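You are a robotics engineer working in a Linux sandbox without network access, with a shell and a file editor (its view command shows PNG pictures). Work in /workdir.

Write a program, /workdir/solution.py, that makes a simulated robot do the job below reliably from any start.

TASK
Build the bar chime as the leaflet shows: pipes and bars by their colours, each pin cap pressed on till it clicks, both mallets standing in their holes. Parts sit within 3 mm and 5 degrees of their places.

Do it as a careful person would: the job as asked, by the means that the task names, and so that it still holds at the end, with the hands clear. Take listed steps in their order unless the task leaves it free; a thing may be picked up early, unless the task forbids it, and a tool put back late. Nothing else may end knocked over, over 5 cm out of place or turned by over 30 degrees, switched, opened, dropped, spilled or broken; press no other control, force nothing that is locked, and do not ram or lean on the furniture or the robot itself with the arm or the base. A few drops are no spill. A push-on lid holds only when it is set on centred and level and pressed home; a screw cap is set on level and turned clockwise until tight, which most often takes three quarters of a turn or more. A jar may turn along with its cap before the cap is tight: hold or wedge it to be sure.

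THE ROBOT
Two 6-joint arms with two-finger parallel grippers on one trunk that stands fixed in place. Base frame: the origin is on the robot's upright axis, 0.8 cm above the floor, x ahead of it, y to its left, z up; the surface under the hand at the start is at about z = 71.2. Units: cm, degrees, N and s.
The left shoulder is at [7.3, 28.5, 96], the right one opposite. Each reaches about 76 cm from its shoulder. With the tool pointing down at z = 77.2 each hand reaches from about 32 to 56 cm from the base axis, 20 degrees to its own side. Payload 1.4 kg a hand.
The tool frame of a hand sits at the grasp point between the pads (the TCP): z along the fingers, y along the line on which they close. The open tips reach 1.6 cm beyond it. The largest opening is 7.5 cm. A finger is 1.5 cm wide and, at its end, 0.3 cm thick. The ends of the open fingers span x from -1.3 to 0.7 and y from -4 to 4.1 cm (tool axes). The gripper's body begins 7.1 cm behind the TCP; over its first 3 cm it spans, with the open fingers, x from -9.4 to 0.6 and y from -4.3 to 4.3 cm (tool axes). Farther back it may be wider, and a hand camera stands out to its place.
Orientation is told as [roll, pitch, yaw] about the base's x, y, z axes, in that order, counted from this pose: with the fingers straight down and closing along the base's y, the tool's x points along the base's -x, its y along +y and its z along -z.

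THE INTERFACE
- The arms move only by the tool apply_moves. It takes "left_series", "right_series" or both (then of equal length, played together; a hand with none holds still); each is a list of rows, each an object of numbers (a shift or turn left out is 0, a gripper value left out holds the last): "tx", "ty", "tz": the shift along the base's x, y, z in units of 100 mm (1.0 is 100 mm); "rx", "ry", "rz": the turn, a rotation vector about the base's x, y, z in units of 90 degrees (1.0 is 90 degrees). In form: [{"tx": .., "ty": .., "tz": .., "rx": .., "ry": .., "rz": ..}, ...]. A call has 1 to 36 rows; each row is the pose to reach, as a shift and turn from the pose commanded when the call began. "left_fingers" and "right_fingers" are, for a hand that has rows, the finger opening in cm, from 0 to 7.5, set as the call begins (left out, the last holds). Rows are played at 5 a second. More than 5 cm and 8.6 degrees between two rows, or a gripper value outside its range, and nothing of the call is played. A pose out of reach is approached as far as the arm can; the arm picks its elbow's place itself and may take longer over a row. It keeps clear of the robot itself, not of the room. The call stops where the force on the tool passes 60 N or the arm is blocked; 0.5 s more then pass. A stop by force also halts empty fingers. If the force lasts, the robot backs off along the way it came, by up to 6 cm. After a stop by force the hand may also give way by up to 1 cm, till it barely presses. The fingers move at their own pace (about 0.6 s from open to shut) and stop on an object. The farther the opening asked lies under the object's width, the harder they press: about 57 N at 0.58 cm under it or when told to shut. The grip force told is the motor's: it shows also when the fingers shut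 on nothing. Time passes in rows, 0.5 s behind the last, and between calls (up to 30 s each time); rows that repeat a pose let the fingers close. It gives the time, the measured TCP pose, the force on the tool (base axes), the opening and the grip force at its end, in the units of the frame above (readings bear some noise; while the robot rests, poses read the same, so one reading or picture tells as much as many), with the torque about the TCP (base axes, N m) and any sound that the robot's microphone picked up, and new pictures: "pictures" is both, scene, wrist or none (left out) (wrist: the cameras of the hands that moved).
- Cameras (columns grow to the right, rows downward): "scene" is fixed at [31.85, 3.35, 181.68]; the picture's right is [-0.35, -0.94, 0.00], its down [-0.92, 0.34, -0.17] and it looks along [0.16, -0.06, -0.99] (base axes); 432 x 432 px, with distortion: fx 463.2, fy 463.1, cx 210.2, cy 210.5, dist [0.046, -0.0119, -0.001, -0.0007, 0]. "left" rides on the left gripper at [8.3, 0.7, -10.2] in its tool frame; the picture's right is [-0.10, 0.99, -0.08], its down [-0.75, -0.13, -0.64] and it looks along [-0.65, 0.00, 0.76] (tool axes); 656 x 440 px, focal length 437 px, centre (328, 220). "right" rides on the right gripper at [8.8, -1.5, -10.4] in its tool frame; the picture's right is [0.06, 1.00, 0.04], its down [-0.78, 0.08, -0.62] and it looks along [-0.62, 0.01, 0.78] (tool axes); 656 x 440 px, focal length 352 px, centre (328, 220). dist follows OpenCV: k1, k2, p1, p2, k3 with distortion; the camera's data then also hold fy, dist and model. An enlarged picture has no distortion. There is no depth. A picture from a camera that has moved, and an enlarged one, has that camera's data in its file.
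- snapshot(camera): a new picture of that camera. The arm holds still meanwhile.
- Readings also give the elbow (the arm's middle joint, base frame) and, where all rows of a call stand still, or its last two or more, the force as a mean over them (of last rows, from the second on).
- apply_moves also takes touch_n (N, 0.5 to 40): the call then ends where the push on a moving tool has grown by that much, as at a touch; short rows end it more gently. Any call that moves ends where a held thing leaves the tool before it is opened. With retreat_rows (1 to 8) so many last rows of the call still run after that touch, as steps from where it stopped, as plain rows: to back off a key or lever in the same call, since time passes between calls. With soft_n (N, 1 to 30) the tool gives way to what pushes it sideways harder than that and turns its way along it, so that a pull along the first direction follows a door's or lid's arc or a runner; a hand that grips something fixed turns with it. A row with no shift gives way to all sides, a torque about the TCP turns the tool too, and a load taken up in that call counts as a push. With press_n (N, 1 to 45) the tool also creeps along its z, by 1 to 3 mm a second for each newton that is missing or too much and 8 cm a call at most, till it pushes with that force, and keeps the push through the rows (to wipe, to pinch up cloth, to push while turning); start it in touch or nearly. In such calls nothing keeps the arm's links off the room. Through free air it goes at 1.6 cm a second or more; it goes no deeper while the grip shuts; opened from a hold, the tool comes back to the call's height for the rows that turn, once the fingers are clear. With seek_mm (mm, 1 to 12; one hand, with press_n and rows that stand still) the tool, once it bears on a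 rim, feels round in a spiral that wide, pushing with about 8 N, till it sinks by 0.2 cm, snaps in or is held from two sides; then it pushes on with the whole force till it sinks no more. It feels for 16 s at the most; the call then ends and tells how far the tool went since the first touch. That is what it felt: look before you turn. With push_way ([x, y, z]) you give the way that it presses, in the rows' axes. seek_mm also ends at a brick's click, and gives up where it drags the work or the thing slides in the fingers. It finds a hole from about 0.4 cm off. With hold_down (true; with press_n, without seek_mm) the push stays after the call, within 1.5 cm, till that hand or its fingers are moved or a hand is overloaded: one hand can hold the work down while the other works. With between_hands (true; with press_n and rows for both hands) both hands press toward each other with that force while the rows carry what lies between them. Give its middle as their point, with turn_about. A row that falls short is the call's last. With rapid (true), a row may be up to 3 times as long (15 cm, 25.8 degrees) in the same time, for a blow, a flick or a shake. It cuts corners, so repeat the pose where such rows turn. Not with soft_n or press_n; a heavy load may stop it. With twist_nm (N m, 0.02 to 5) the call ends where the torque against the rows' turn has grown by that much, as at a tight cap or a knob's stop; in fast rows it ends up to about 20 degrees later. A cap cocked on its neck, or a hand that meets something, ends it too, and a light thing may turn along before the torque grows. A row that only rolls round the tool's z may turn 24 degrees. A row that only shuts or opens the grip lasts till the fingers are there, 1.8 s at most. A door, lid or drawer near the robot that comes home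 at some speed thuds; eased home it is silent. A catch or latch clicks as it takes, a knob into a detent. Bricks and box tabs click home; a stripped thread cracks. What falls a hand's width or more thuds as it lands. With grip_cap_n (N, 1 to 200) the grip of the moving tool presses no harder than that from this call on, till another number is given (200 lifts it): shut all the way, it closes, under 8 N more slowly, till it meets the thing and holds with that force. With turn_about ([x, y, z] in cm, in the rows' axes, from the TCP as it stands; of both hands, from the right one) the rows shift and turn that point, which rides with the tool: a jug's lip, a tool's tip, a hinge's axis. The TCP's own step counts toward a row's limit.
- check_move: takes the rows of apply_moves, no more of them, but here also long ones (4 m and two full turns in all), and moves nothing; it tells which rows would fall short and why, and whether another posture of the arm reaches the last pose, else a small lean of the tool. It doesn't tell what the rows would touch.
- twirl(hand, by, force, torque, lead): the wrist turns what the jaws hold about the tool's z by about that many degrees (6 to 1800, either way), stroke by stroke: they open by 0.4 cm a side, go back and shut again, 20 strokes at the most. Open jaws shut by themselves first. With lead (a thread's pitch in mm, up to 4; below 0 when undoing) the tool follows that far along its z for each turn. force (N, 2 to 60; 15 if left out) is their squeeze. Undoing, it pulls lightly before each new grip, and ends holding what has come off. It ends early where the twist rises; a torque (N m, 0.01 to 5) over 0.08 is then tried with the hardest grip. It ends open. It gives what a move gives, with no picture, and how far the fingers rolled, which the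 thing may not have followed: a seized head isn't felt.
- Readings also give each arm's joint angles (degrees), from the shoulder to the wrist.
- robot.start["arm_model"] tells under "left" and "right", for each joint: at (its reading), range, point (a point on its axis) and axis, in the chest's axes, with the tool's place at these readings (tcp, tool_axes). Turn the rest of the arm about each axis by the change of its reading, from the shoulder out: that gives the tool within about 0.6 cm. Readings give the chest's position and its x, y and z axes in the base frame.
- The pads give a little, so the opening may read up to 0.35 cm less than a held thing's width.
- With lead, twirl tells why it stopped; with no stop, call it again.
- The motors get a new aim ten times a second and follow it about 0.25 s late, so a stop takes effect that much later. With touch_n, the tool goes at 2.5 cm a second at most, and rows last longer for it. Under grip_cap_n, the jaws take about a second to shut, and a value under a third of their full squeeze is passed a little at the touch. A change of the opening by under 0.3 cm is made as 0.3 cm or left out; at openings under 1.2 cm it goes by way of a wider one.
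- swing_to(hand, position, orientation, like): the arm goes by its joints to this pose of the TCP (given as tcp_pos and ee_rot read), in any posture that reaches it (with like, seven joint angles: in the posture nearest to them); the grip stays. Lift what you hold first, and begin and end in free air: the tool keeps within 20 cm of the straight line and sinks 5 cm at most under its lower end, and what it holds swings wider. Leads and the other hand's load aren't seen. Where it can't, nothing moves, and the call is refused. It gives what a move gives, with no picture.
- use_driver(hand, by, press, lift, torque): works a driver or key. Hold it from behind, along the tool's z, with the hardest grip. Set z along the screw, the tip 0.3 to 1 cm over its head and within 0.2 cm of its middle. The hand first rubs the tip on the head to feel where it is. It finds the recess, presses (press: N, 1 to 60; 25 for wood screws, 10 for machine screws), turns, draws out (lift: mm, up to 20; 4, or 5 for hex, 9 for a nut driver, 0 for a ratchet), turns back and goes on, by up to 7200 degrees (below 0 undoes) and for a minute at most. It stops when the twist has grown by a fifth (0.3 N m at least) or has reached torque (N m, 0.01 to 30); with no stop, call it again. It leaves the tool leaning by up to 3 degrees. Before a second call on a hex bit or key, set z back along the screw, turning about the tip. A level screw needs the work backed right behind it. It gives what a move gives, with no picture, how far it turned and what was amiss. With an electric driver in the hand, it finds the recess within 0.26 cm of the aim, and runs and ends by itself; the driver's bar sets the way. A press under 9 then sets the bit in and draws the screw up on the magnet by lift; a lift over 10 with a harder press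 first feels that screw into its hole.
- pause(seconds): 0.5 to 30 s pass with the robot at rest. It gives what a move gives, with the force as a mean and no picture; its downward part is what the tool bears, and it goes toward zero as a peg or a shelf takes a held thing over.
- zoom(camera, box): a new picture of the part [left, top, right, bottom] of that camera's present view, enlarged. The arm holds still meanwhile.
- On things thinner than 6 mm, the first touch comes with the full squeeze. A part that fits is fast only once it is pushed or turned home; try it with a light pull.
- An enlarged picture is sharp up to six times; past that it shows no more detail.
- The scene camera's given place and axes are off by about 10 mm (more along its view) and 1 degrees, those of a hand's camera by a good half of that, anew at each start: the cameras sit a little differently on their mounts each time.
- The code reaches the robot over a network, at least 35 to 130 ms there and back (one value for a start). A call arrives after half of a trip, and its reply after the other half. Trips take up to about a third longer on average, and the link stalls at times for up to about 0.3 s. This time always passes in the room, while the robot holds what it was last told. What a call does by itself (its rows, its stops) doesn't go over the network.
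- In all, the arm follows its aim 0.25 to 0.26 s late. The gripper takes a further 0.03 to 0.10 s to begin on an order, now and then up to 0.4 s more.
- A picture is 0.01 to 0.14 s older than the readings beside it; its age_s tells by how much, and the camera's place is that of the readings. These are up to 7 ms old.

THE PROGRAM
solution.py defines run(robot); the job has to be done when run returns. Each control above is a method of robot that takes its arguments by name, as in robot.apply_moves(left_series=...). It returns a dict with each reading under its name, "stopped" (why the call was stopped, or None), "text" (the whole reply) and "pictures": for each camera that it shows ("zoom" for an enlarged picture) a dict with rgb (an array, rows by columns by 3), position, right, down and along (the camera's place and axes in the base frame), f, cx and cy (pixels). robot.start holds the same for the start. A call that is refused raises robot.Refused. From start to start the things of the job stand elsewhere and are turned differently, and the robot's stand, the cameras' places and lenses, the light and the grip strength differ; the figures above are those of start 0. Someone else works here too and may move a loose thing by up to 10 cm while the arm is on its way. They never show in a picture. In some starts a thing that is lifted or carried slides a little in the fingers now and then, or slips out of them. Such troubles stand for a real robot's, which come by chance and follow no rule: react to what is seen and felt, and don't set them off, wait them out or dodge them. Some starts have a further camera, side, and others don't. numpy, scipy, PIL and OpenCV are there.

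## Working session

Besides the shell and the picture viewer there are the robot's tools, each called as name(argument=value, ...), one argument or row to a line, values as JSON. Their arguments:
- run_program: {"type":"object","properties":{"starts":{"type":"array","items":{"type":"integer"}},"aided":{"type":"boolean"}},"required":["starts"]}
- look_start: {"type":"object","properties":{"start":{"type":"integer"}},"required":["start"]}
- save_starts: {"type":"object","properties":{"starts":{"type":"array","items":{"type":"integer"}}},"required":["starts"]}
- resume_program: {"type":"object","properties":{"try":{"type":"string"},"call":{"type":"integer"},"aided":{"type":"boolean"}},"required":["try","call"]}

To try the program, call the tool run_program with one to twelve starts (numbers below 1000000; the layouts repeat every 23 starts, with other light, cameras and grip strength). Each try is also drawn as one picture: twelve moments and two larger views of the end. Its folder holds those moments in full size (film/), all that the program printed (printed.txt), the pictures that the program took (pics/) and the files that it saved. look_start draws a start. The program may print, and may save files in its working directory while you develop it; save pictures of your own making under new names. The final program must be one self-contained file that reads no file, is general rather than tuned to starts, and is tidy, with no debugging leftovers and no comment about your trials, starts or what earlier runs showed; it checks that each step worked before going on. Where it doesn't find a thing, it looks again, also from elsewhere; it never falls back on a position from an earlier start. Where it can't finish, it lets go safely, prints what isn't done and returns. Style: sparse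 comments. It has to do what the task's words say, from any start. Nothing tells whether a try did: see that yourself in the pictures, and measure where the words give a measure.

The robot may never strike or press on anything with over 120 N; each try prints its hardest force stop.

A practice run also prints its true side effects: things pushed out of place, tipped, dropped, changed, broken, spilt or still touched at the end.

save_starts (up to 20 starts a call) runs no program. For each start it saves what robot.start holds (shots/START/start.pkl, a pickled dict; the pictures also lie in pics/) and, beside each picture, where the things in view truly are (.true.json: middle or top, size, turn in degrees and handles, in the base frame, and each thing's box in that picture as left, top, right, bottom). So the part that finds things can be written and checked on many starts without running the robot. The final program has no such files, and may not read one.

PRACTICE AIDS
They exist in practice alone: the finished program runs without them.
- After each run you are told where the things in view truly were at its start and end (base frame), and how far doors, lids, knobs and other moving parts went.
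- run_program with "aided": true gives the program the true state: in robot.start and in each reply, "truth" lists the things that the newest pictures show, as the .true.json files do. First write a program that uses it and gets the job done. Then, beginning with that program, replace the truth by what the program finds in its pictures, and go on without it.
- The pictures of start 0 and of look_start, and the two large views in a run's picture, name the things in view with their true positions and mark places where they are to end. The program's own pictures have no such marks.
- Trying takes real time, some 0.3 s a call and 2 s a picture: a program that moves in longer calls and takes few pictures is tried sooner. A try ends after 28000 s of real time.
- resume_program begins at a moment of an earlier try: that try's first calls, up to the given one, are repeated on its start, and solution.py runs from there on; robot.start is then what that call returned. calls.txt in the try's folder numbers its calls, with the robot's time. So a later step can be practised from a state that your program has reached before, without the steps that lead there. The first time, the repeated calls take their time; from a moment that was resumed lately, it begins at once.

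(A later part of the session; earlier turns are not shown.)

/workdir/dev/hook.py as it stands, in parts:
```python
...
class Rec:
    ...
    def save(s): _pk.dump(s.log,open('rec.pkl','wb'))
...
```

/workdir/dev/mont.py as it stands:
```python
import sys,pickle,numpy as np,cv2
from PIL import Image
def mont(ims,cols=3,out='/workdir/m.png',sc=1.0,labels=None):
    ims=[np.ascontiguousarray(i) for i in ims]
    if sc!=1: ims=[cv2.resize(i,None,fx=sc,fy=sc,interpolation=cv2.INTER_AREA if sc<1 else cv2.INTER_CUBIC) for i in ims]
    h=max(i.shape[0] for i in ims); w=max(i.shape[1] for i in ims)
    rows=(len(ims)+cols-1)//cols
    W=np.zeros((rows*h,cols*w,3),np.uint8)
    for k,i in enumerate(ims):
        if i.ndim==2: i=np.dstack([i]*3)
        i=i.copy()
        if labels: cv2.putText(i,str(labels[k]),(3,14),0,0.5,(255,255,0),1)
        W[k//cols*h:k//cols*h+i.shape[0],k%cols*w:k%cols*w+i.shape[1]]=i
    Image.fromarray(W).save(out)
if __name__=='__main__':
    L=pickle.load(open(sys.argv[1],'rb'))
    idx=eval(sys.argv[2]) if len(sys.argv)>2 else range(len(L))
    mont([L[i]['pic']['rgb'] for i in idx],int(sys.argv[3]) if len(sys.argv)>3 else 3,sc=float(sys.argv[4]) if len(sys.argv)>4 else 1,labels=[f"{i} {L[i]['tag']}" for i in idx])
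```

```bash
cd /workdir && cat src/4_bench.py src/5_plan.py
```

```text
# ---------------------------------------------------------------- what lies where

def hinged(spread, lever):
    """A pose covariance given about a pivot, moved to the point that lies at lever from it."""
    A = np.eye(6)
    A[:3, 3:] = np.radians(np.cross(np.eye(3), lever)).T
    return A @ spread @ A.T


class Bench:
    """The frame, its surroundings and the parts, as far as they have been seen."""

    def __init__(self, T, s):
        self.T, self.s = T, s
        self.frame, self.board, self.room = (Body(f(s), T) for f in (frame_solids, board_solids, room_solids))
        self.trunk = Body([Box(3, 0, 24, 82, 83.5, 90, BLACK, False)], pose())
        self.deck_z, self.mat_z = T[2, 3], T[2, 3] - FRAME_SIZE[2] * s
        self.pipes, self.bars = [Pipe(i, s) for i in range(6)], [Bar(i, s) for i in range(6)]
        self.caps, self.mallets = [Cap(s) for _ in range(6)], [Mallet(s) for _ in range(2)]
        self.parts = self.pipes + self.bars + self.caps + self.mallets
        cap, mallet = self.caps[0], self.mallets[0]
        self.pins = [bar.seat @ pose((-x * s, 0, bar.length + cap.length)) for bar, x in zip(self.bars, PIN_X)]
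        self.holes = [pose((MALLET_HOLE[0] * s, side * MALLET_HOLE[1] * s, mallet.length - mallet.entry))
                      for side in (1, -1)]
        self.stands = [pose((x * s, y * s, mallet.length - FRAME_SIZE[2] * s)) for x, y in STANDS]
        self.unseen = [Body([Box(-14, 0, 46, 90, -9, 1, FELT, False), Box(-1, -28, 5, 15, -9, 10.5, FELT, False)], T)]

    def bodies(self, but=None):
        return [self.frame, self.board, self.room, self.trunk] + [
            p for p in self.parts if p.T is not None and p is not but]

    def gaps(self, centres, radii, but=None, most=2.0):
        """For sets of spheres, the least gap to each body."""
        return np.stack([b.gaps(centres, radii, most).min(-1) for b in self.bodies(but) + self.unseen], -1)

    def rise(self, part):
        """How far the part is lifted straight up from where it is."""
        if isinstance(part, Mallet) and part.T[2, 2] > 0.9 or part.T[2, 3] > self.deck_z:
            return max(part.entry + 1.5, RISE)
        return RISE

    def off_mat(self, points):
        """How far points lie outside the mat's outline; below 0 inside."""
        mat = self.board.solids[0]
        return (np.abs(carry(inv(self.T), points) - mat.middle) - mat.half)[..., :2].max(-1)

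    def resting(self, view, part, pixel, rests):
        """The poses in which a part whose origin shows at this pixel may lie."""
        fitted = [self.frame] + [bar for bar in self.bars if bar.done]
        under = view.T[2, 3] + view.rays(pixel)[2] * cast(view, pixel[None], fitted)[0][0]
        poses = []
        for R, height in rests:
            off = self.off_mat(view.on_level(pixel, self.mat_z + height))
            if under > self.deck_z - 0.1:
                levels = [under]
            elif isinstance(part, Bar):
                levels = [self.mat_z + 0.6]
            else:
                levels = [self.mat_z] * int(off < 0.5) + [self.mat_z - MAT * self.s] * int(off > -0.5)
            poses += [pose(view.on_level(pixel, level + height), R) for level in levels]
        return poses

    def doubt(self, part, T):
        """How far a resting part may be from a guessed pose."""
        if isinstance(part, Bar):
            return loose(0.5, 4)
        if isinstance(part, Mallet) and T[2, 2] > 0.9:
            return hinged(loose(0.15, 3), T[:3, 2] * part.length)
        return loose((0.5, 0.5, 0.15), (0.5, 0.5, 10))

    def best_fit(self, view, part, guesses, reach, hands=()):
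        """Fits the likeliest of some guessed poses, each within reach (cm); gives merit and pose, or None."""
        known, others, ranked, fits = part.T, self.bodies(part) + list(hands), [], []
        for part.T in guesses:
            scale = view.scale(part.T[:3, 3])
            edges = Edges(view, part, hands, spacing=3, limit=100)
            shift, score = edges.best_shift(reach * scale, 1 + int(max(reach, 0.6) * scale / 16))
            moved = view.on_level(view.project(part.T[:3, 3]) + shift, part.T[2, 3])
            ranked.append((score + 0.3 * abs(part.T[2, 2]), pose(moved, part.T[:3, :3])))
        for _, part.T in sorted(ranked, key=lambda r: -r[0])[:part.fits]:
            edge_sets, _ = refine([Unknown([part], self.doubt(part, part.T))],
                                  lambda: [Edges(view, part, others, spacing=3)], (6, 3, 2))
            share, count = support(edge_sets)
            if count > 15 and share > 0.45 and self.plausible(part, part.T):
                if isinstance(part, Cap):
                    fits.append((likeness(view, part, others) - 0.72, part.T))
                elif self.coloured(view, part, others):
                    fits.append(((share - 0.55) * count, part.T))
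        part.T = known
        return max((f for f in fits if f[0] > 0), key=lambda f: f[0], default=None)

    def plausible(self, part, T):
        spheres = part.spheres[-5:] if isinstance(part, Mallet) else part.spheres
        return self.gaps(carry(T, spheres[:, :3]), spheres[:, 3], part).min() > -0.8

    def coloured(self, view, part, others):
        """Whether the picture has the part's paint where it should."""
        if part.colour is None:
            return True
        solid = next(s for s in part.solids if tuple(s.colour) == PAINT[part.colour])
        box = view.project(carry(part.T, solid.corners))
        pixels = np.stack(np.meshgrid(*np.linspace(box.min(0), box.max(0), 25).T), -1).reshape(-1, 2)
        pixels = pixels[view.inside(pixels) & (cast(view, pixels, [part] + others)[1] == id(solid))]
        return len(pixels) > 0 and part.painted(chroma(view.sample(pixels)) - view.tint).mean() > 0.35

    def search(self, view, hands=()):
        """Looks for the parts whose places aren't known."""
        xs, ys = np.meshgrid(np.arange(-36, 21, CELL), np.arange(-56, 56, CELL), indexing="ij")
        grid = carry(self.T, np.stack([xs, ys, np.full_like(xs, self.mat_z + 1 - self.deck_z)], -1))
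        pixels = view.project(grid)
        flat = view.sample(pixels)
        some = pixels[::12, ::12].reshape(-1, 2)
        table = some[view.inside(some) & (cast(view, some, self.bodies() + list(hands))[1] == id(self.room.solids[0]))]
        if len(table) > 30:
            view.tint = chroma(np.median(view.sample(table), axis=0))
        for mallet in self.mallets:
            for socket in self.stands + self.holes:
                found = mallet.T is None and self.best_fit(view, mallet, mallet.leans(self.T @ socket), 0.2, hands)
                if found:
                    mallet.T = found[1]
        tints = chroma(flat) - view.tint
        for kind in [[p] for p in self.bars + self.pipes] + [self.mallets, self.caps]:
            missing = [p for p in kind if p.T is None]
            if missing:
                part = missing[0]
                spots = pixels[blobs(flat, part) if part.colour is None else patches(tints, part)]
                self.assign(view, missing, spots[view.inside(spots)], hands)

    def assign(self, view, missing, pixels, hands):
        """Gives missing parts of one kind the best poses that fit at these pixels."""
        part = missing[0]
        _, owners, colours = cast(view, pixels, self.bodies() + list(hands))
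        if part.colour is None:
            grounds = [self.room, self.board, self.frame] + self.bars
            pixels = pixels[np.isin(owners, [id(body.solids[0]) for body in grounds])][:2 * len(missing) + 6]
        elif isinstance(part, Pipe):
            pixels = pixels[~part.painted(chroma(colours)) | (abs(chroma(colours)) < 0.9 * abs(chroma(PAINT[part.colour])))]
        fits = [self.best_fit(view, part, self.resting(view, part, pixel, part.rests), part.reach, hands)
                for pixel in pixels]
        for _, T in sorted(filter(None, fits), key=lambda f: -f[0]):
            if missing and self.plausible(missing[-1], T):
                missing.pop().T = T


def patches(tints, part):
    """The cells of a flattened picture at the middles of the largest patches of the part's paint."""
    mask = cv2.morphologyEx(part.painted(tints).astype(np.uint8), cv2.MORPH_CLOSE, np.ones((5, 5)))
    _, _, stats, middles = cv2.connectedComponentsWithStats(mask)
    area, extent = stats[1:, 4] * CELL ** 2, stats[1:, 2:4].max(1) * CELL
    area = area * (area > 8 if isinstance(part, Bar) else extent < 6)
    chosen = [k for k in np.argsort(-area)[:7] if area[k] > 0.4]
    return tuple(middles[1:][chosen, ::-1].astype(int).T)


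def blobs(flat, part):
    """The cells with a pale (cap) or dark (mallet head) round spot, the clearest first."""
    light = np.log(flat.mean(2) + DIM)
    if isinstance(part, Cap):
        light = np.maximum(light, np.percentile(light, 70) - 0.8)
    else:
        light = -light
    size = part.width / CELL
    blob = cv2.GaussianBlur(light, (0, 0), 0.25 * size) - cv2.GaussianBlur(light, (0, 0), 0.5 * size)
    xx, yy, xy = (cv2.Sobel(blob, -1, *order, ksize=5) for order in ((2, 0), (0, 2), (1, 1)))
    peaks = ((blob == cv2.dilate(blob, np.ones((11, 11)))) & (blob > (0.012 if isinstance(part, Cap) else 0.12))
             & (xx * yy - xy ** 2 > 0.15 * (xx + yy) ** 2))
    return tuple(np.argwhere(peaks)[np.argsort(-blob[peaks])].T)


def likeness(view, part, others):
    """The share of the brightness pattern round a small part that a shaded drawing of it explains."""
    middle, n = carry(part.T, (part.low + part.high) / 2), 48
    steps = np.linspace(-1, 1, n) * 0.9 * part.width * view.scale(middle)
    pixels = view.project(middle) + np.stack(np.meshgrid(steps, steps), -1)
    _, owner, colour = cast(view, pixels.reshape(-1, 2), [part] + others)
    own = np.isin(owner, [id(s) for s in part.solids]).reshape(n, n).astype(float)
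    drawn = np.log(colour.mean(1) + DIM).reshape(n, n)
    x, y = np.meshgrid(steps, steps)
    layers = [own, own * drawn, (1 - own) * drawn, (1 - own) * cv2.GaussianBlur(own, (0, 0), n / 8), 1 - own, x, y,
              np.log(view.sample(pixels).mean(2) + DIM)]
    columns = np.stack([cv2.GaussianBlur(layer, (0, 0), 1.2).ravel() for layer in layers], 1)
    weights = np.linalg.lstsq(columns[:, :-1], columns[:, -1], rcond=None)[0]
    return (weights[1] > 0) * (1 - np.var(columns[:, :-1] @ weights - columns[:, -1]) / (np.var(columns[:, -1]) + 1e-9))


# ---------------------------------------------------------------- planning

SLACK, RISE, CLEAR = 0.55, 3.2, 1.3
Move = namedtuple("Move", "arm grip pick place target")


class Planner:
    """Chooses grips, ways and viewpoints that the arms reach without touching anything."""

    def __init__(self, bench, arms):
        self.bench, self.arms, self.margin = bench, arms, 0.0

    def other(self, arm):
        return self.arms[arm is self.arms[0]]

    def apart(self, arm, spheres, others):
        """The least gap between an arm's spheres and the other arm at any of the poses others."""
        other = self.other(arm)
        centres, radii = other.spheres(np.array(others), other.width)
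        few = (radii > 1) | (np.arange(len(radii)) % 6 == 0)
        mine = (spheres[1] > 1) | (np.arange(len(spheres[1])) % 6 == 0)
        own = spheres[0][..., mine, :]
        gaps = cdist(own.reshape(-1, 3), centres[:, few].reshape(-1, 3)) - np.tile(radii[few], len(others))
        return (gaps.min(1).reshape(own.shape[:-1]) - spheres[1][mine]).min(-1)

    def clearance(self, arm, T, width, most=2.0):
        spheres, other = arm.spheres(T, width), self.other(arm)
        things = self.bench.gaps(*spheres, arm.load, most + self.margin).min(-1)
        return np.minimum(things, self.apart(arm, spheres, [other.true(other.aim)]) - 2) - self.margin

    def way_out(self, arm, T, width):
        """The lowest pose straight over T that is well clear of things."""
        poses = np.array([raised(T, h) for h in np.arange(0, 14, 0.5)])
        poses = poses[:max(np.argmax(np.r_[arm.leeway(poses) < 0.5, True]), 1)]
        gaps = self.clearance(arm, poses, width)
        gaps = gaps[:np.argmax(np.r_[gaps < min(gaps[0], 0.3) - 0.2, True])]
        return poses[np.argmax(np.minimum(gaps, CLEAR))]

    def route(self, arm, goal, width):
        """Rows from the arm's present aim to goal."""
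        start = arm.true(arm.aim)
        ends = [self.way_out(arm, T, width) for T in (start, goal)]
        first, last = arm.inverse(np.array(ends))
        bases = arm.forward([first, last, (first + last) / 2])
        lifted = arm.inverse(np.array([raised(T, h) for T in bases for h in (0, 3, 6, 10, 15, 21)]))
        drawn_in = [(heading, *posture, *wrist) for heading, *_ in lifted[::6]
                    for posture in ((0, 90, 55), (-35, 125, 65), (-20, 80, 50)) for wrist in (first[4:], last[4:])]
        tipped = [q - (0, angle, 0, 0, 0, 0) for q in lifted[[0, 1, 6, 7, 12]] for angle in (8, 18, 32)]
        stops = arm.forward(np.vstack([lifted, drawn_in, tipped]))
        stops = stops[arm.leeway(stops) > 0.5]
        stops = np.concatenate([ends, stops[self.clearance(arm, stops, width) > CLEAR]])
        q, places = arm.inverse(stops), stops[:, :3, 3]
        lengths = cdist(places, places) + 0.25 * cdist(q, q) + 6
        least = self.clearance(arm, stops[:2], width) - 0.15

        @functools.cache
        def free(a, b):
            T = arm.forward(np.linspace(q[a], q[b], int(lengths[a, b] / 1.2)))
            needed = np.minimum((least + 0.1 * cdist(T[:, :3, 3], places[:2])).min(1), CLEAR)
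            return (self.clearance(arm, T, width) > needed).all()

        while True:
            before, path = dijkstra(lengths, indices=1, return_predecessors=True)[1], [0]
            if before[0] < 0:
                raise Trouble(f"no free way for the {arm.side} arm")
            while path[-1] != 1:
                path.append(before[path[-1]])
            blocked = next((leg for leg in zip(path, path[1:]) if not free(*leg)), None)
            if blocked is None:
                break
            lengths[blocked] = 0
        rows = arm.line(start, ends[0], 1.5) if ends[0][2, 3] > start[2, 3] else []
        for a, b in zip(path, path[1:]):
            rows += arm.sweep(stops[a], stops[b])
        return rows + (arm.line(ends[1], goal, 1.5) if ends[1][2, 3] > goal[2, 3] else [])

    def viewpoints(self, arm, point, distances, elevations):
        """Free tool poses from which the hand's camera looks at point."""
        poses = []
        for distance, elevation, yaw in itertools.product(distances, elevations, range(-120, 121, 12)):
            R = facing(yaw, 63 - elevation)
            eye = point - distance * facing(yaw, 90 - elevation)[:, 2]
            poses.append(pose(eye - R @ arm.mount[:3, 3], R))
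        poses = np.array(poses)
        poses = poses[arm.leeway(poses) > 5]
        room = self.bench.gaps(*arm.spheres(poses, 7.5), None, 4 + self.margin).min(-1)
        return poses[room > 3 + self.margin]

    def lookout(self, move, part, point):
        """A pose from which the other hand sees point from the side while the move goes on, or None."""
        arm = self.other(move.arm)
        poses = self.viewpoints(arm, point, (24, 32, 42, 54), (14, 22, 32, 45))
        busy = [raised(T, h) for T in (move.pick, move.place) for h in (0, part.entry + RISE)]
        poses = poses[self.apart(arm, arm.spheres(poses, 7.5), busy) > 6]
        if not len(poses):
            return None
        eyes = (poses @ arm.mount)[:, :3, 3]
        blockers = self.bench.bodies(part) + [Body(hand_solids(part.width), raised(move.place, part.entry + 1))]
        ring = point + [(x, y, 0.6) for x in (-0.5, 0.5) for y in (-0.5, 0.5)]
        lines = np.linspace(ring, eyes[:, None], 70, axis=2)[:, :, 3:]
        seen = np.all([body.gaps(lines, 0.0, 1).min(-1) > 0.1 for body in blockers], axis=0).mean(1)
        sideways = np.abs(unit(eyes - point) @ move.place[:3, 1])
        stretch = np.linalg.norm(poses[:, :3, 3] - arm.base, axis=1)
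        travel = np.linalg.norm(poses[:, :3, 3] - arm.T[:3, 3], axis=1)
        distance = np.linalg.norm(eyes - point, axis=1)
        return poses[np.argmax(3 * seen + 3 * np.minimum(sideways, 0.8) - (2 * stretch + 2 * distance + travel) / 100)]

    def stances(self, part, T, rise):
        """For each arm and grip: the cost of holding the part at T and the best tool pose for it."""
        tools = np.array([spun(T, angle) for angle in part.spins])[:, None] @ part.grips
        costs, chosen = [], []
        for arm in self.arms:
            leeway = np.minimum(arm.leeway(tools), arm.leeway(raised(tools, rise)))
            q = arm.joints(tools)
            cost = (np.maximum(9 - leeway, 0) / 6) ** 2 + ((q[..., 4] - 90) / 70) ** 2 + (q[..., 5] / 120) ** 2
            cost[(leeway < 1) | (tools[..., 2, 2] > 0.1)] = np.inf
            for height, weight in ((0, 2), (rise / 2, 1), (rise, 1)):
                possible = np.isfinite(cost)
                spheres = arm.spheres(raised(tools[possible], height), part.width + 2 * SLACK, loaded=False)
                gaps = self.bench.gaps(*spheres, part, 1.0)
                cost[possible] += np.where(gaps.min(-1) > 0.03, weight * np.sum((1 - gaps) ** 2, -1), np.inf)
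            costs.append(cost.min(0))
            chosen.append(tools[cost.argmin(0), np.arange(len(part.grips))])
        return np.array(costs), np.array(chosen)

    def stopovers(self, part, rests, count):
        """Free spots on the mat, near both arms, where the part can be put down and gripped anew."""
        bench = self.bench
        points = carry(bench.T, [(x, y, bench.mat_z - bench.deck_z)
                                 for x in np.arange(-22, 6, 1.5) for y in np.arange(-39, 40, 1.5)])
        points = points[bench.off_mat(points) < -2]
        far = cdist(points[:, :2], [arm.base[:2] for arm in self.arms]).max(1)
        spots = []
        for R, height in rests:
            centres = points[:, None] + part.spheres[:, :3] @ R.T + UP * height
            level = centres * [1, 1, 0] + UP * (bench.mat_z + 0.5)
            things = [b for b in bench.bodies(part) if b not in (bench.board, bench.room)]
            things.append(Body(bench.board.solids[1:], bench.T))
            room = np.min([b.gaps(level, part.spheres[:, 3], 4.0).min(-1) for b in things], axis=0)
            merit = np.where((room > 1) & (bench.off_mat(centres).max(-1) < 0), room - far / 4, -np.inf)
            for _ in range(count):
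                best = merit.argmax()
                if np.isfinite(merit[best]):
                    spots.append(pose(points[best] + UP * height, R))
                    merit[np.linalg.norm(points - points[best], axis=1) < 5] = -np.inf
        return spots

    def next_move(self, part):
        """The first move of the cheapest way to the part's seat, by stopovers if need be."""
        seat = self.bench.T @ part.seat
        places = [part.T, seat]
        tables = [self.stances(part, part.T, self.bench.rise(part)), self.stances(part, seat, part.entry + 1.8)]
        for rests, count, enough in ((part.rests[:0], 0, 7), (part.set_downs[:1], 5, 16), (part.set_downs[1:], 2, 0)):
            spots = self.stopovers(part, rests, count)
            places += spots
            tables += [self.stances(part, T, RISE) for T in spots]
            costs = np.array([cost for cost, _ in tables])
            legs = costs[:, None] + costs[None] + part.grip_costs + 1.5
            total, before = dijkstra(legs.min((2, 3)), indices=1, return_predecessors=True)
            if total[0] < enough:
                break
        if not np.isfinite(total[0]):
            raise Trouble(f"no grip reaches the {part.name}")
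        then = before[0]
        side, grip = np.unravel_index(legs[0, then].argmin(), costs.shape[1:])
        return Move(self.arms[side], part.grips[grip], tables[0][1][side, grip], tables[then][1][side, grip],
                    None if then == 1 else places[then])
```

```bash
cd /workdir && cat src/6_job.py dev/dv.py; ls runs runs/008_start3 runs/008_start3/film; cat runs/008_start3/printed.txt; cat runs/008_start3/calls.txt
```

```text
# ---------------------------------------------------------------- looking

class Eyes:
    """Takes the pictures, calibrates arms and cameras against the frame, and keeps the bench up to date."""

    def __init__(self, robot):
        self.robot = robot
        self.arms = [Arm(robot, "left"), Arm(robot, "right")]
        self.bench = self.plan = self.scene = None

    def set_bench(self, T, s):
        self.bench = Bench(T, s)
        self.plan = Planner(self.bench, self.arms)

    def picture(self, camera):
        return View(self.robot.snapshot(camera=camera)["pictures"][camera])

    def enlarged(self, camera, box):
        return View(self.robot.zoom(camera=camera, box=[int(round(edge)) for edge in box])["pictures"]["zoom"])

    def close_up(self, camera, T, point, span):
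        """A picture about span (cm) high round point, from the camera at T."""
        whole = View(self.robot.start["pictures"][camera])
        whole.T = T
        half = whole.size / 2 * np.clip(span * whole.scale(point) / whole.size[1], 1 / 6, 1)
        middle = np.clip(whole.project(point), half, whole.size - half)
        view = self.enlarged(camera, np.r_[middle - half, middle + half]) if half[1] < 0.45 * whole.size[1] \
            else self.picture(camera)
        view.T = T
        return view

    def look(self, arm, point=UP, span=1e6):
        return self.close_up(arm.side, arm.T @ arm.mount, point, span)

    def travel(self, arm, T, width=None):
        arm.run(self.plan.route(arm, T, max(width or 0, arm.width)), width)

    def park(self, arm):
        T = pose(arm.base + (2, arm.sign * 20, 9), facing(arm.sign * 84, 25))
        if np.abs(offset(T, arm.T)).max() > 4:
            if self.plan:
                self.travel(arm, T)
            else:
                above = raised(arm.T, max(104 - arm.T[2, 3], 0))
                above = above if arm.leeway(above) > 0 else arm.T
                arm.run(arm.sweep(arm.T, above) + arm.sweep(above, T))

    def find_bench(self):
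        """The frame's rough pose and size, from the fixed cameras."""
        for camera in [name for name in ("scene", "side", "scene") if name in self.robot.start["pictures"]]:
            view = self.picture(camera)
            frame = Body(frame_solids(1), find_frame(view)[1])
            view = self.close_up(camera, view.told, frame.T[:3, 3], 36)
            aim_roughly(view, frame, [], 20, (-2, 0, 2), (-0.04, 0, 0.04))
            edge_sets, _ = refine([Unknown([view], loose((2, 2, 5), 2))], lambda: [Edges(view, frame, [])], (8, 5, 3, 2))
            if support(edge_sets)[0] > 0.55:
                T, eye = view.told @ inv(view.T) @ frame.T, view.told[:3, 3]
                s = (eye[2] - ROUGH_DECK_Z) / (eye[2] - T[2, 3])
                return self.set_bench(pose(eye + s * (T[:3, 3] - eye), turn(UP * rotvec(T)[2])), s)
        raise Trouble("the frame is not to be seen")

    def fit_mount(self, arm, shots):
        """Finds where the camera sits on the hand, from the fingers in its pictures."""
        pairs = [(view, Body(hand_solids(width), pose())) for view, width, _ in shots]
        views, fits = [view for view, _ in pairs], []
        for first, hand in pairs[:3]:
            first.T = views[0].T = arm.mount
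            mount = Unknown(views, loose((0.4, 0.4, 0.6), 0.35))
            aim_roughly(first, hand, [], 48, zooms=np.linspace(-0.1, 0.1, 5))
            mount.put(first.T)
            edge_sets, _ = refine([mount], lambda: [Edges(view, body, []) for view, body in pairs], (12, 8, 5, 3, 2))
            fits.append((support(edge_sets)[0], mount.T))
        share, T = max(fits, key=lambda f: f[0])
        if share < 0.6:
            raise Trouble(f"the {arm.side} fingers are not to be seen")
        arm.mount = T

    def sight_frame(self, arm):
        """Looks at the frame from different postures; gives their joint readings and the frame as the hand saw it."""
        bench, shots, sightings = self.bench, [], []
        poses = np.concatenate([self.plan.viewpoints(arm, carry(bench.T, (-3, y, 0)), (20, 27, 35, 44), (20, 33, 47, 62))
                                for y in (-8, 0, 8)])
        poses = poses[self.plan.clearance(arm, poses, 7.5, 3) > 2.9]
        postures = arm.inverse(poses) * [1.5, 1, 1, 1, 1, 0.7]
        chosen = [cdist(postures, postures).sum(1).argmin()]
        for _ in range(6):
            chosen.append((cdist(postures, postures[chosen]).min(1) - 2 * poses[:, 2, 3]).argmax())
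        for width in (7.5, 4.5, 6, 3, 1.5, 2.2, 3.8):
            k = min(chosen, key=lambda k: np.abs(arm.inverse(poses[k]) - arm.inverse(arm.T)).max())
            chosen.remove(k)
            self.travel(arm, poses[k], width)
            arm.fingers(width)
            shots.append((self.look(arm), arm.width, arm.read))
        self.fit_mount(arm, shots)
        for view, width, read in shots:
            view.T, hand = arm.true(read) @ arm.mount, Body(hand_solids(width), arm.true(read))
            camera = Unknown([view], loose(2, 3))
            aim_roughly(view, bench.frame, [hand], 110, (-6, -3, 0, 3, 6), np.linspace(-0.1, 0.1, 5))

            def edges():
                hand.T = view.T @ inv(arm.mount)
                return [Edges(view, bench.frame, [hand, bench.board])]

            share, count = support(refine([camera], edges, (12, 8, 5, 3, 2))[0])
            if share > 0.65 and count > 400:
                sightings.append((arm, arm.inverse(read), inv(view.T) @ bench.T))
        if len(sightings) < 4:
            raise Trouble(f"the {arm.side} hand doesn't see the frame")
        return sightings

    def calibrate(self):
        """Fits the joint zeros and the frame's pose and size to what the hands see."""
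        sightings, rough = [], self.bench
        self.plan.margin = 2.0
        for arm in self.arms:
            sightings += self.sight_frame(arm)
            self.park(arm)

        def errors(x):
            frame, found = nudged(rough.T, np.r_[x[:3], 0, 0, x[3]]), [x[5:] / 1.7, x[4:5] / 0.05]
            for arm, q, seen in sightings:
                zero = x[5:].reshape(2, 6)[self.arms.index(arm)]
                T = arm.forward(q + zero + sag(q)) @ arm.mount @ pose(seen[:3, 3] * (1 + x[4]), seen[:3, :3])
                found.append(offset(T, frame) / [0.1, 0.1, 0.1, 0.2, 0.2, 0.2])
            return np.concatenate(found)

        x = least_squares(errors, np.zeros(17), loss="soft_l1", f_scale=2).x
        self.arms[0].zero, self.arms[1].zero = x[5:].reshape(2, 6)
        self.set_bench(nudged(rough.T, np.r_[x[:3], 0, 0, x[3]]), rough.s * (1 + x[4]))

    def overview(self):
        """The scene camera's picture, sharpened over the work area and lined up with the frame."""
        bench, view = self.bench, self.picture("scene")
        area = view.project(carry(bench.T, [(x, y, -8) for x in range(-34, 15, 2) for y in range(-48, 49, 2)]))
        n = int(np.ceil(12 / view.scale(bench.T[:3, 3])))
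        side = view.size // n
        cells = np.unique((area[view.inside(area)] // side).clip(0, n - 1), axis=0)
        view.sharpen([self.enlarged("scene", np.r_[corner, corner + side + 4])
                      for corner in (cells * side - 2).clip(0, view.size - side - 4)])
        if self.scene is None:
            aim_roughly(view, bench.frame, [], 90, (-3, 0, 3), (-0.03, 0, 0.03))
            refine([Unknown([view], loose(3, 3))], lambda: [Edges(view, bench.frame, [bench.board])], (10, 6, 3, 2))
            refine([Unknown([view], loose(1, 1))],
                   lambda: [Edges(view, body, bench.bodies()) for body in (bench.frame, bench.board)], (4, 2, 2))
            self.scene = view.T
        view.T = self.scene
        return view

    def survey(self):
        """Finds all loose parts afresh: from above, and with the hands' cameras where some are still missing."""
        bench = self.bench
        for arm in self.arms:
            self.park(arm)
        view = self.overview()
        for part in bench.parts:
            if not part.done:
                part.T = None
        bench.unseen, unseen = [], bench.unseen
        bench.search(view)
from lib import *
import lib,pickle,time,json,sys
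from mont import mont
np.set_printoptions(precision=2,suppress=True,linewidth=190)
def draw(v,Es,sc=1,corner=(0,0),size=None):
    corner=np.array(corner,float); size=tuple(int(x) for x in (v.size*sc if size is None else size))
    im=np.clip(cv2.warpAffine(v.rgb,np.c_[np.eye(2)*sc,-corner*sc],size,flags=cv2.INTER_CUBIC),0,255).astype(np.uint8)
    for E in Es:
        if E.view is not v: continue
        if not hasattr(E,'weight'): E.match(2)
        ok=(E.weight>.25)&(np.abs(E.errors())<1.5)
        for p,o in zip(E.pixels(),ok):
            cv2.circle(im,tuple(int(x) for x in np.round((p-corner)*sc*16)),10,(0,255,255) if o else (255,0,255),-1,cv2.LINE_AA,4)
    return im
def crop(v,Es,p,half=100,sc=3):
    return draw(v,Es,sc,v.project(p)-half/sc,(2*half,2*half))
from PIL import Image
import glob
class Replay:
    class Refused(Exception): pass
    def __init__(s,d):
        s.d=d; s.log=pickle.load(open(d+'/rec.pkl','rb')); s.k=0; s.start=s.get()
    def get(s):
        r=dict(s.log[s.k][2]); r['pictures']={c:{**p,'rgb':np.array(Image.open(f'{s.d}/pics/{s.k:03d}_{c}.png').convert('RGB'))} for c,p in r['pictures'].items()}; s.k+=1; return r
    def __getattr__(s,name):
        def f(**kw):
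            if name=='apply_moves':
                if s.k<len(s.log) and s.log[s.k][0]==name: return s.get()
                return next(l[2] for l in s.log[s.k-1::-1] if 'left_tcp_pos' in l[2])
            while s.log[s.k][0]=='apply_moves': print('skip',s.k); s.k+=1
            return s.get()
        return f
class Fake:
    """Ideal arms, no pictures."""
    def __init__(s,i): s.start=pickle.load(open(f'/workdir/shots/{i}/start.pkl','rb')); s.rows=0
def fake_play(a,reads,fingers=None,**o):
    for A,B in zip([a.aim]+reads,reads):
        d=offset(B,A); assert np.linalg.norm(d[:3])<5 and np.linalg.norm(d[3:])<8.6,d
    a.robot.rows+=len(reads); a.aim=a.read=reads[-1]; a.width=fingers or a.width
runs:
002_start1
003_start0
004_start0
005_start0
006_start0
007_start0
007_start1
007_start10
007_start11
007_start2
007_start3
007_start4
007_start5
007_start6
007_start7
007_start8
007_start9
008_start0
008_start1
008_start10
008_start11
008_start2
008_start3
008_start4
008_start5
008_start6
008_start7
008_start8
008_start9

runs/008_start3:
calls.txt
film
film.png
pics
printed.txt
rec.pkl
solution.py

runs/008_start3/film:
00_0s.png
01_0s.png
02_0s.png
03_5s.png
04_5s.png
05_5s.png
06_5s.png
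07_5s.png
08_5s.png
09_8s.png
10_8s.png
11_8s.png
Traceback (most recent call last):
  File "solution.py", line 1374, in run
    try: main(REC)
         ~~~~^^^^^
  File "solution.py", line 1379, in main
    for a in J.arms: J.park(a)
                     ~~~~~~^^^
  File "solution.py", line 1242, in park
    arm.run(arm.sweep(arm.T, above) + arm.sweep(above, T))
    ~~~~~~~^^^^^^^^^^^^^^^^^^^^^^^^^^^^^^^^^^^^^^^^^^^^^^^
  File "solution.py", line 834, in run
    raise Trouble(f"{self.side} arm: {stopped}")
<run_path>.Trouble: right arm: stopped in row 14 (right hand): the arm was blocked; the commanded pose is now the measured one

calls 3 real 5 cpu 1
1 5.2 s apply_moves
2 8.4 s apply_moves
```

```bash
cd /workdir && python3 -c "
import pickle
for s in (3,7,9,10,4,5,11):
    L=pickle.load(open(f'runs/008_start{s}/rec.pkl','rb'))
    print(s, L[0][2]['right_joint angles'], L[0][2]['right_tcp_pos'], '->', L[2][2]['right_joint angles'], L[2][2]['right_tcp_pos'], L[2][2]['right_force'], L[2][2]['time_s']-L[1][2]['time_s'], L[2][2]['stopped'])
    print('   left', L[0][2]['left_joint angles'], '->', L[1][2]['left_joint angles'], L[1][2]['time_s'])
L=pickle.load(open('runs/008_start3/rec.pkl','rb'))
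print(L[2][2]['text'])
L=pickle.load(open('runs/008_start6/rec.pkl','rb'))
print(L[-2][2]['text']);print(L[-1][2]['text'])
"; ls runs/008_start0 runs/008_start1
```

```text
3 [13.5, 9.7, 0.0, 92.0, 78.5, 89.7, 13.5] [32.28, -22.57, 98.92] -> [-39.2, -12.0, 0.0, 102.3, 77.2, 82.2, 3.3] [24.52, -41.89, 103.44] [-1.9, 1.5, -2.9] 3.2 stopped in row 14 (right hand): the arm was blocked; the commanded pose is now the measured one
   left [44.2, 17.1, 0.0, 82.6, 80.1, 90.2, 44.0] -> [-84.6, -26.3, 0.0, 109.0, 71.6, 89.8, -0.4] 5.2
7 [30.0, 13.6, 0.0, 85.0, 80.7, 90.0, 29.9] [30.72, -13.22, 99.9] -> [-12.9, -5.5, 0.0, 98.2, 73.3, 79.0, 10.6] [31.94, -31.91, 103.19] [-1.0, 7.0, -1.4] 3.4000000000000004 stopped in row 15 (right hand): the arm was blocked; the commanded pose is now the measured one
   left [27.3, 9.2, 0.0, 90.5, 80.2, 90.1, 27.3] -> [-85.3, -26.3, 0.0, 108.8, 71.6, 89.3, -1.1] 4.6
9 [13.4, 9.6, 0.0, 92.3, 78.0, 89.7, 13.5] [32.38, -22.57, 98.83] -> [-51.5, -16.1, 0.0, 103.5, 76.2, 88.8, 3.1] [19.8, -46.43, 104.17] [-0.3, -0.7, 1.6] 3.7 stopped in row 15 (right hand): the arm was blocked; the commanded pose is now the measured one
   left [43.4, 15.6, 0.0, 84.8, 79.4, 90.1, 43.3] -> [-84.8, -25.9, 0.0, 108.1, 72.1, 89.5, -0.7] 5.2
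10 [14.6, 11.4, 0.0, 88.1, 80.5, 89.7, 14.7] [32.88, -21.79, 99.73] -> [-44.4, -13.6, 0.0, 101.6, 77.9, 84.3, 3.6] [22.81, -43.77, 104.22] [-1.0, 1.8, -1.1] 3.4000000000000004 stopped in row 15 (right hand): the arm was blocked; the commanded pose is now the measured one
   left [45.2, 19.5, 0.0, 77.6, 82.8, 90.2, 45.0] -> [-84.2, -26.2, 0.0, 108.6, 71.9, 90.1, -0.2] 5.4
4 [13.1, 9.3, 0.0, 91.8, 78.9, 89.7, 13.2] [32.25, -22.76, 99.23] -> [-84.7, -26.5, 0.0, 108.9, 71.9, 89.6, -0.6] [7.92, -50.07, 105.25] [0.7, -0.8, 0.1] 4.2 None
   left [48.8, 26.9, 0.0, 68.2, 84.7, 89.7, 48.6] -> [-84.1, -26.2, 0.0, 108.5, 71.9, 89.9, 0.0] 5.8
5 [20.8, -0.6, 0.0, 92.7, 87.6, 89.7, 21.0] [26.41, -20.46, 103.44] -> [-84.3, -26.2, 0.0, 108.1, 72.2, 89.7, -0.4] [8.06, -50.19, 105.53] [-0.6, -0.6, 1.7] 4.2 None
   left [43.9, 16.9, 0.0, 79.7, 83.2, 90.1, 43.8] -> [-83.8, -26.1, 0.0, 108.8, 71.4, 89.9, 0.3] 5.2
11 [37.6, 3.8, 0.0, 88.3, 87.4, 89.7, 37.6] [24.28, -12.45, 103.42] -> [-83.9, -25.9, 0.0, 108.3, 71.7, 89.9, 0.0] [8.19, -50.38, 105.41] [2.2, -2.3, 2.9] 4.6 None
   left [41.4, 11.2, 0.0, 90.3, 78.4, 90.0, 41.2] -> [-84.4, -26.3, 0.0, 108.6, 72.0, 89.8, -0.1] 5.0
time_s: 8.4
left_tcp_pos: [7.93, 50.22, 105.17]
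left_ee_rot: [0.1, -25.7, 84.2]
left_force: [1.0, -0.7, -0.9]
left_torque: [-0.01, -0.02, -0.02]
left_width: 7.5
left_grasp_force: 0.0
left_joint angles: [-84.6, -26.3, 0.0, 109.0, 71.6, 90.0, -0.4]
left_elbow: [5.1, 20.29, 119.69]
right_tcp_pos: [24.52, -41.89, 103.44]
right_ee_rot: [8.5, -12.0, -42.5]
right_force: [-1.9, 1.5, -2.9]
right_torque: [0.01, -0.02, 0.09]
right_width: 7.5
right_grasp_force: 0.0
right_joint angles: [-39.2, -12.0, 0.0, 102.3, 77.2, 82.2, 3.3]
right_elbow: [3.29, -27.8, 121.78]
right joints allow a turn about the tool's z of: [120.0, -130.0]
the right forearm leant on something, up to 26 N
chest position: [0.01, 0.0, 96.0]
chest axes: [[1.0, -0.0001, 0.0], [0.0001, 1.0, 0.0], [0.0, 0.0, 1.0]]
stops so far: 1
stopped in row 14 (right hand): the arm was blocked; the commanded pose is now the measured one
time_s: 53.6
left_tcp_pos: [8.18, 50.22, 105.35]
left_ee_rot: [-0.1, -25.9, 83.7]
left_force: [1.3, 1.4, 1.6]
left_torque: [-0.01, 0.05, -0.05]
left_width: 3.79
left_grasp_force: 0.1
left_joint angles: [-83.9, -26.3, 0.0, 108.6, 71.8, 89.8, -0.3]
left_elbow: [5.01, 20.4, 119.68]
right_tcp_pos: [8.12, -50.25, 105.31]
right_ee_rot: [-0.3, -25.7, -83.6]
right_force: [0.9, -0.3, 0.3]
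right_torque: [0.03, -0.01, -0.01]
right_width: 7.49
right_grasp_force: 0.1
right_joint angles: [-83.9, -26.1, 0.0, 108.6, 71.8, 90.1, -0.3]
right_elbow: [5.01, -20.4, 119.71]
left joints allow a turn about the tool's z of: [130.0, -130.0]
chest position: [0.0, -0.02, 96.0]
chest axes: [[1.0, 0.0, 0.0], [0.0, 1.0, 0.0], [0.0, 0.0, 1.0]]
time_s: 57.4
left_tcp_pos: [8.27, 50.17, 105.36]
left_ee_rot: [-0.2, -25.9, 83.7]
left_force: [-0.1, 0.8, 1.5]
left_torque: [0.04, -0.02, -0.01]
left_width: 3.79
left_grasp_force: 0.1
left_joint angles: [-83.8, -26.3, 0.0, 108.6, 71.8, 89.8, -0.1]
left_elbow: [4.91, 20.41, 119.69]
right_tcp_pos: [38.69, -44.27, 104.91]
right_ee_rot: [5.7, -27.5, 11.7]
right_force: [-3.1, 4.6, -2.1]
right_torque: [-0.05, 0.01, -0.07]
right_width: 7.49
right_grasp_force: 0.1
right_joint angles: [-29.6, 11.4, 0.0, 76.7, 74.3, 67.8, -39.2]
right_elbow: [12.31, -33.62, 121.9]
right joints allow a turn about the tool's z of: [160.0, -80.0]
the right forearm leant on something, up to 75 N
chest position: [0.0, -0.02, 96.0]
chest axes: [[1.0, 0.0, 0.0], [0.0, 1.0, 0.0], [0.0, 0.0, 1.0]]
stops so far: 1
stopped in row 17 (right hand): the arm was blocked; the commanded pose is now the measured one
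runs/008_start0:
pics
printed.txt
solution.py

runs/008_start1:
pics
printed.txt
solution.py
```

View /workdir/runs/008_start3/film.png

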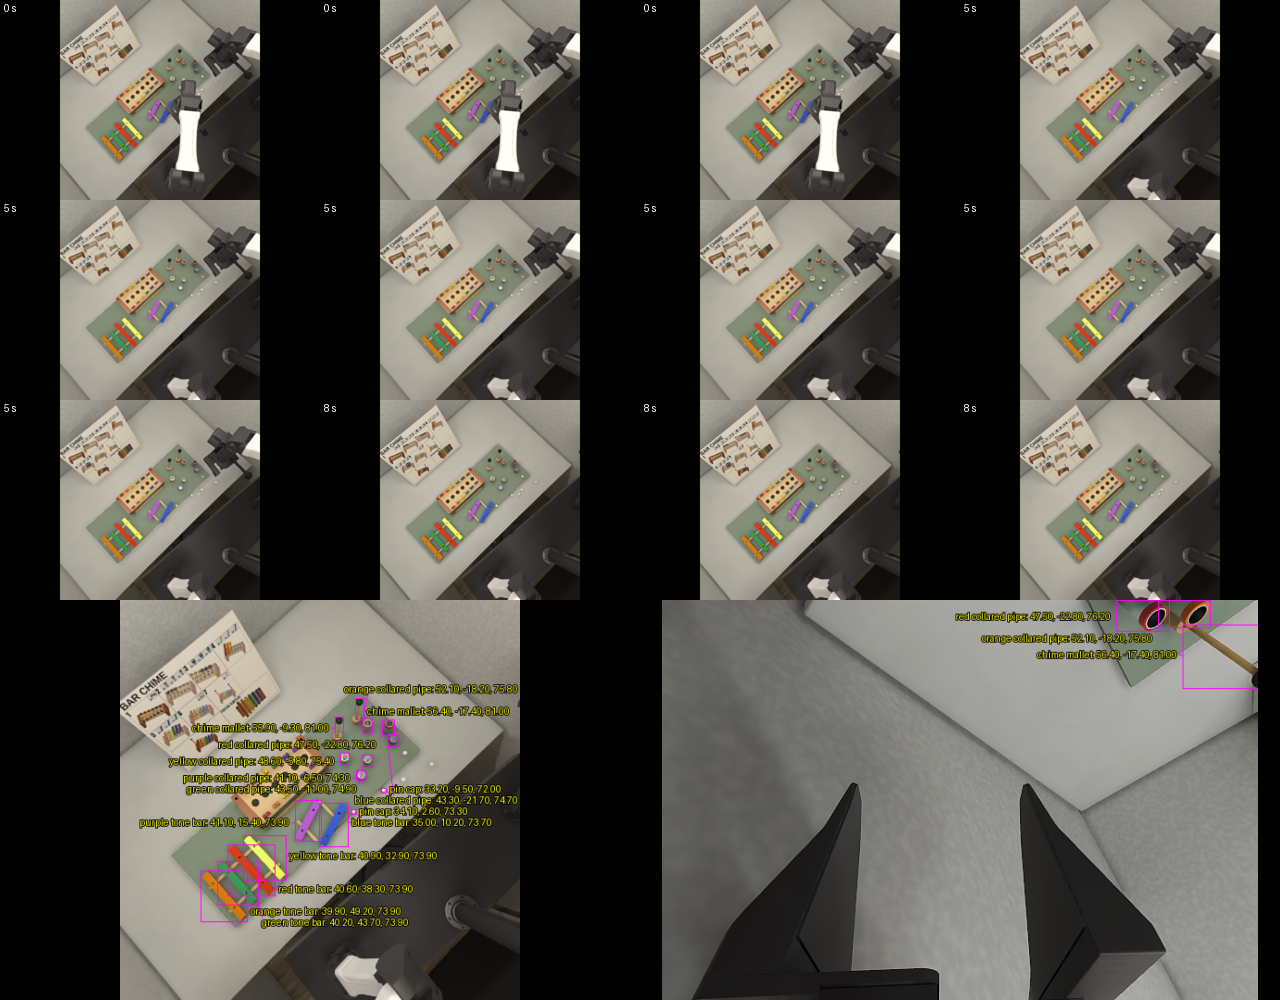

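```bash
cd /workdir && python3 -c "
import pickle,numpy as np
for s in range(12):
    S=pickle.load(open(f'shots/{s}/start.pkl','rb'))
    print(s, {k:np.round(v['position'],0).tolist() for k,v in S['pictures'].items() if k in('scene','side')})
"; cat runs/008_start0/printed.txt; ls runs/008_start0/pics | head -50; grep -l "leant" runs/*/printed.txt; ls shots/3 shots/3/pics runs/008_start6/pics runs/008_start6/film
```

```text
0 {'scene': [32.0, 3.0, 182.0]}
1 {'scene': [27.0, 11.0, 180.0]}
2 {'scene': [32.0, 13.0, 183.0], 'side': [91.0, 49.0, 162.0]}
3 {'scene': [30.0, 18.0, 182.0]}
4 {'scene': [64.0, -11.0, 179.0], 'side': [15.0, 15.0, 212.0]}
5 {'scene': [54.0, -25.0, 180.0], 'side': [11.0, 14.0, 213.0]}
6 {'scene': [19.0, -19.0, 190.0], 'side': [-15.0, 20.0, 223.0]}
7 {'scene': [19.0, 13.0, 217.0], 'side': [14.0, 71.0, 167.0]}
8 {'scene': [33.0, 11.0, 181.0]}
9 {'scene': [31.0, 10.0, 182.0]}
10 {'scene': [12.0, 2.0, 177.0], 'side': [71.0, 67.0, 159.0]}
11 {'scene': [44.0, -11.0, 180.0], 'side': [31.0, 63.0, 164.0]}
000_left.json
000_left.png
000_right.json
000_right.png
000_scene.json
000_scene.png
004_scene.json
004_scene.png
005_zoom.json
005_zoom.png
009_left.json
009_left.png
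012_left.json
012_left.png
016_left.json
016_left.png
019_left.json
019_left.png
023_left.json
023_left.png
027_left.json
027_left.png
031_left.json
031_left.png
037_right.json
037_right.png
runs/008_start6/film:
00_0s.png
01_8s.png
02_8s.png
03_8s.png
04_17s.png
05_24s.png
06_32s.png
07_40s.png
08_45s.png
09_45s.png
10_54s.png
11_57s.png

runs/008_start6/pics:
000_left.json
000_left.png
000_right.json
000_right.png
000_scene.json
000_scene.png
000_side.json
000_side.png
004_scene.json
004_scene.png
005_zoom.json
005_zoom.png
009_left.json
009_left.png
012_left.json
012_left.png
016_left.json
016_left.png
019_left.json
019_left.png
023_left.json
023_left.png
027_left.json
027_left.png
031_left.json
031_left.png

shots/3:
pics
start.pkl

shots/3/pics:
000_left.json
000_left.png
000_left.true.json
000_right.json
000_right.png
000_right.true.json
000_scene.json
000_scene.png
000_scene.true.json
```

```bash
cd /workdir && python3 -c "
from PIL import Image
fs=['shots/2/pics/000_side.png','shots/6/pics/000_side.png','shots/7/pics/000_side.png','shots/10/pics/000_side.png','shots/7/pics/000_scene.png','runs/008_start6/film/11_57s.png']
W=Image.new('RGB',(1800,1100))
for i,f in enumerate(fs):
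    im=Image.open(f).convert('RGB'); print(im.size); k=min(600/im.size[0],550/im.size[1]); W.paste(im.resize((int(im.size[0]*k),int(im.size[1]*k))),((i%3)*600,(i//3)*550))
W.save('m.png')
"
```

```text
(656, 488)
(656, 488)
(656, 488)
(656, 488)
(432, 432)
(640, 400)
```

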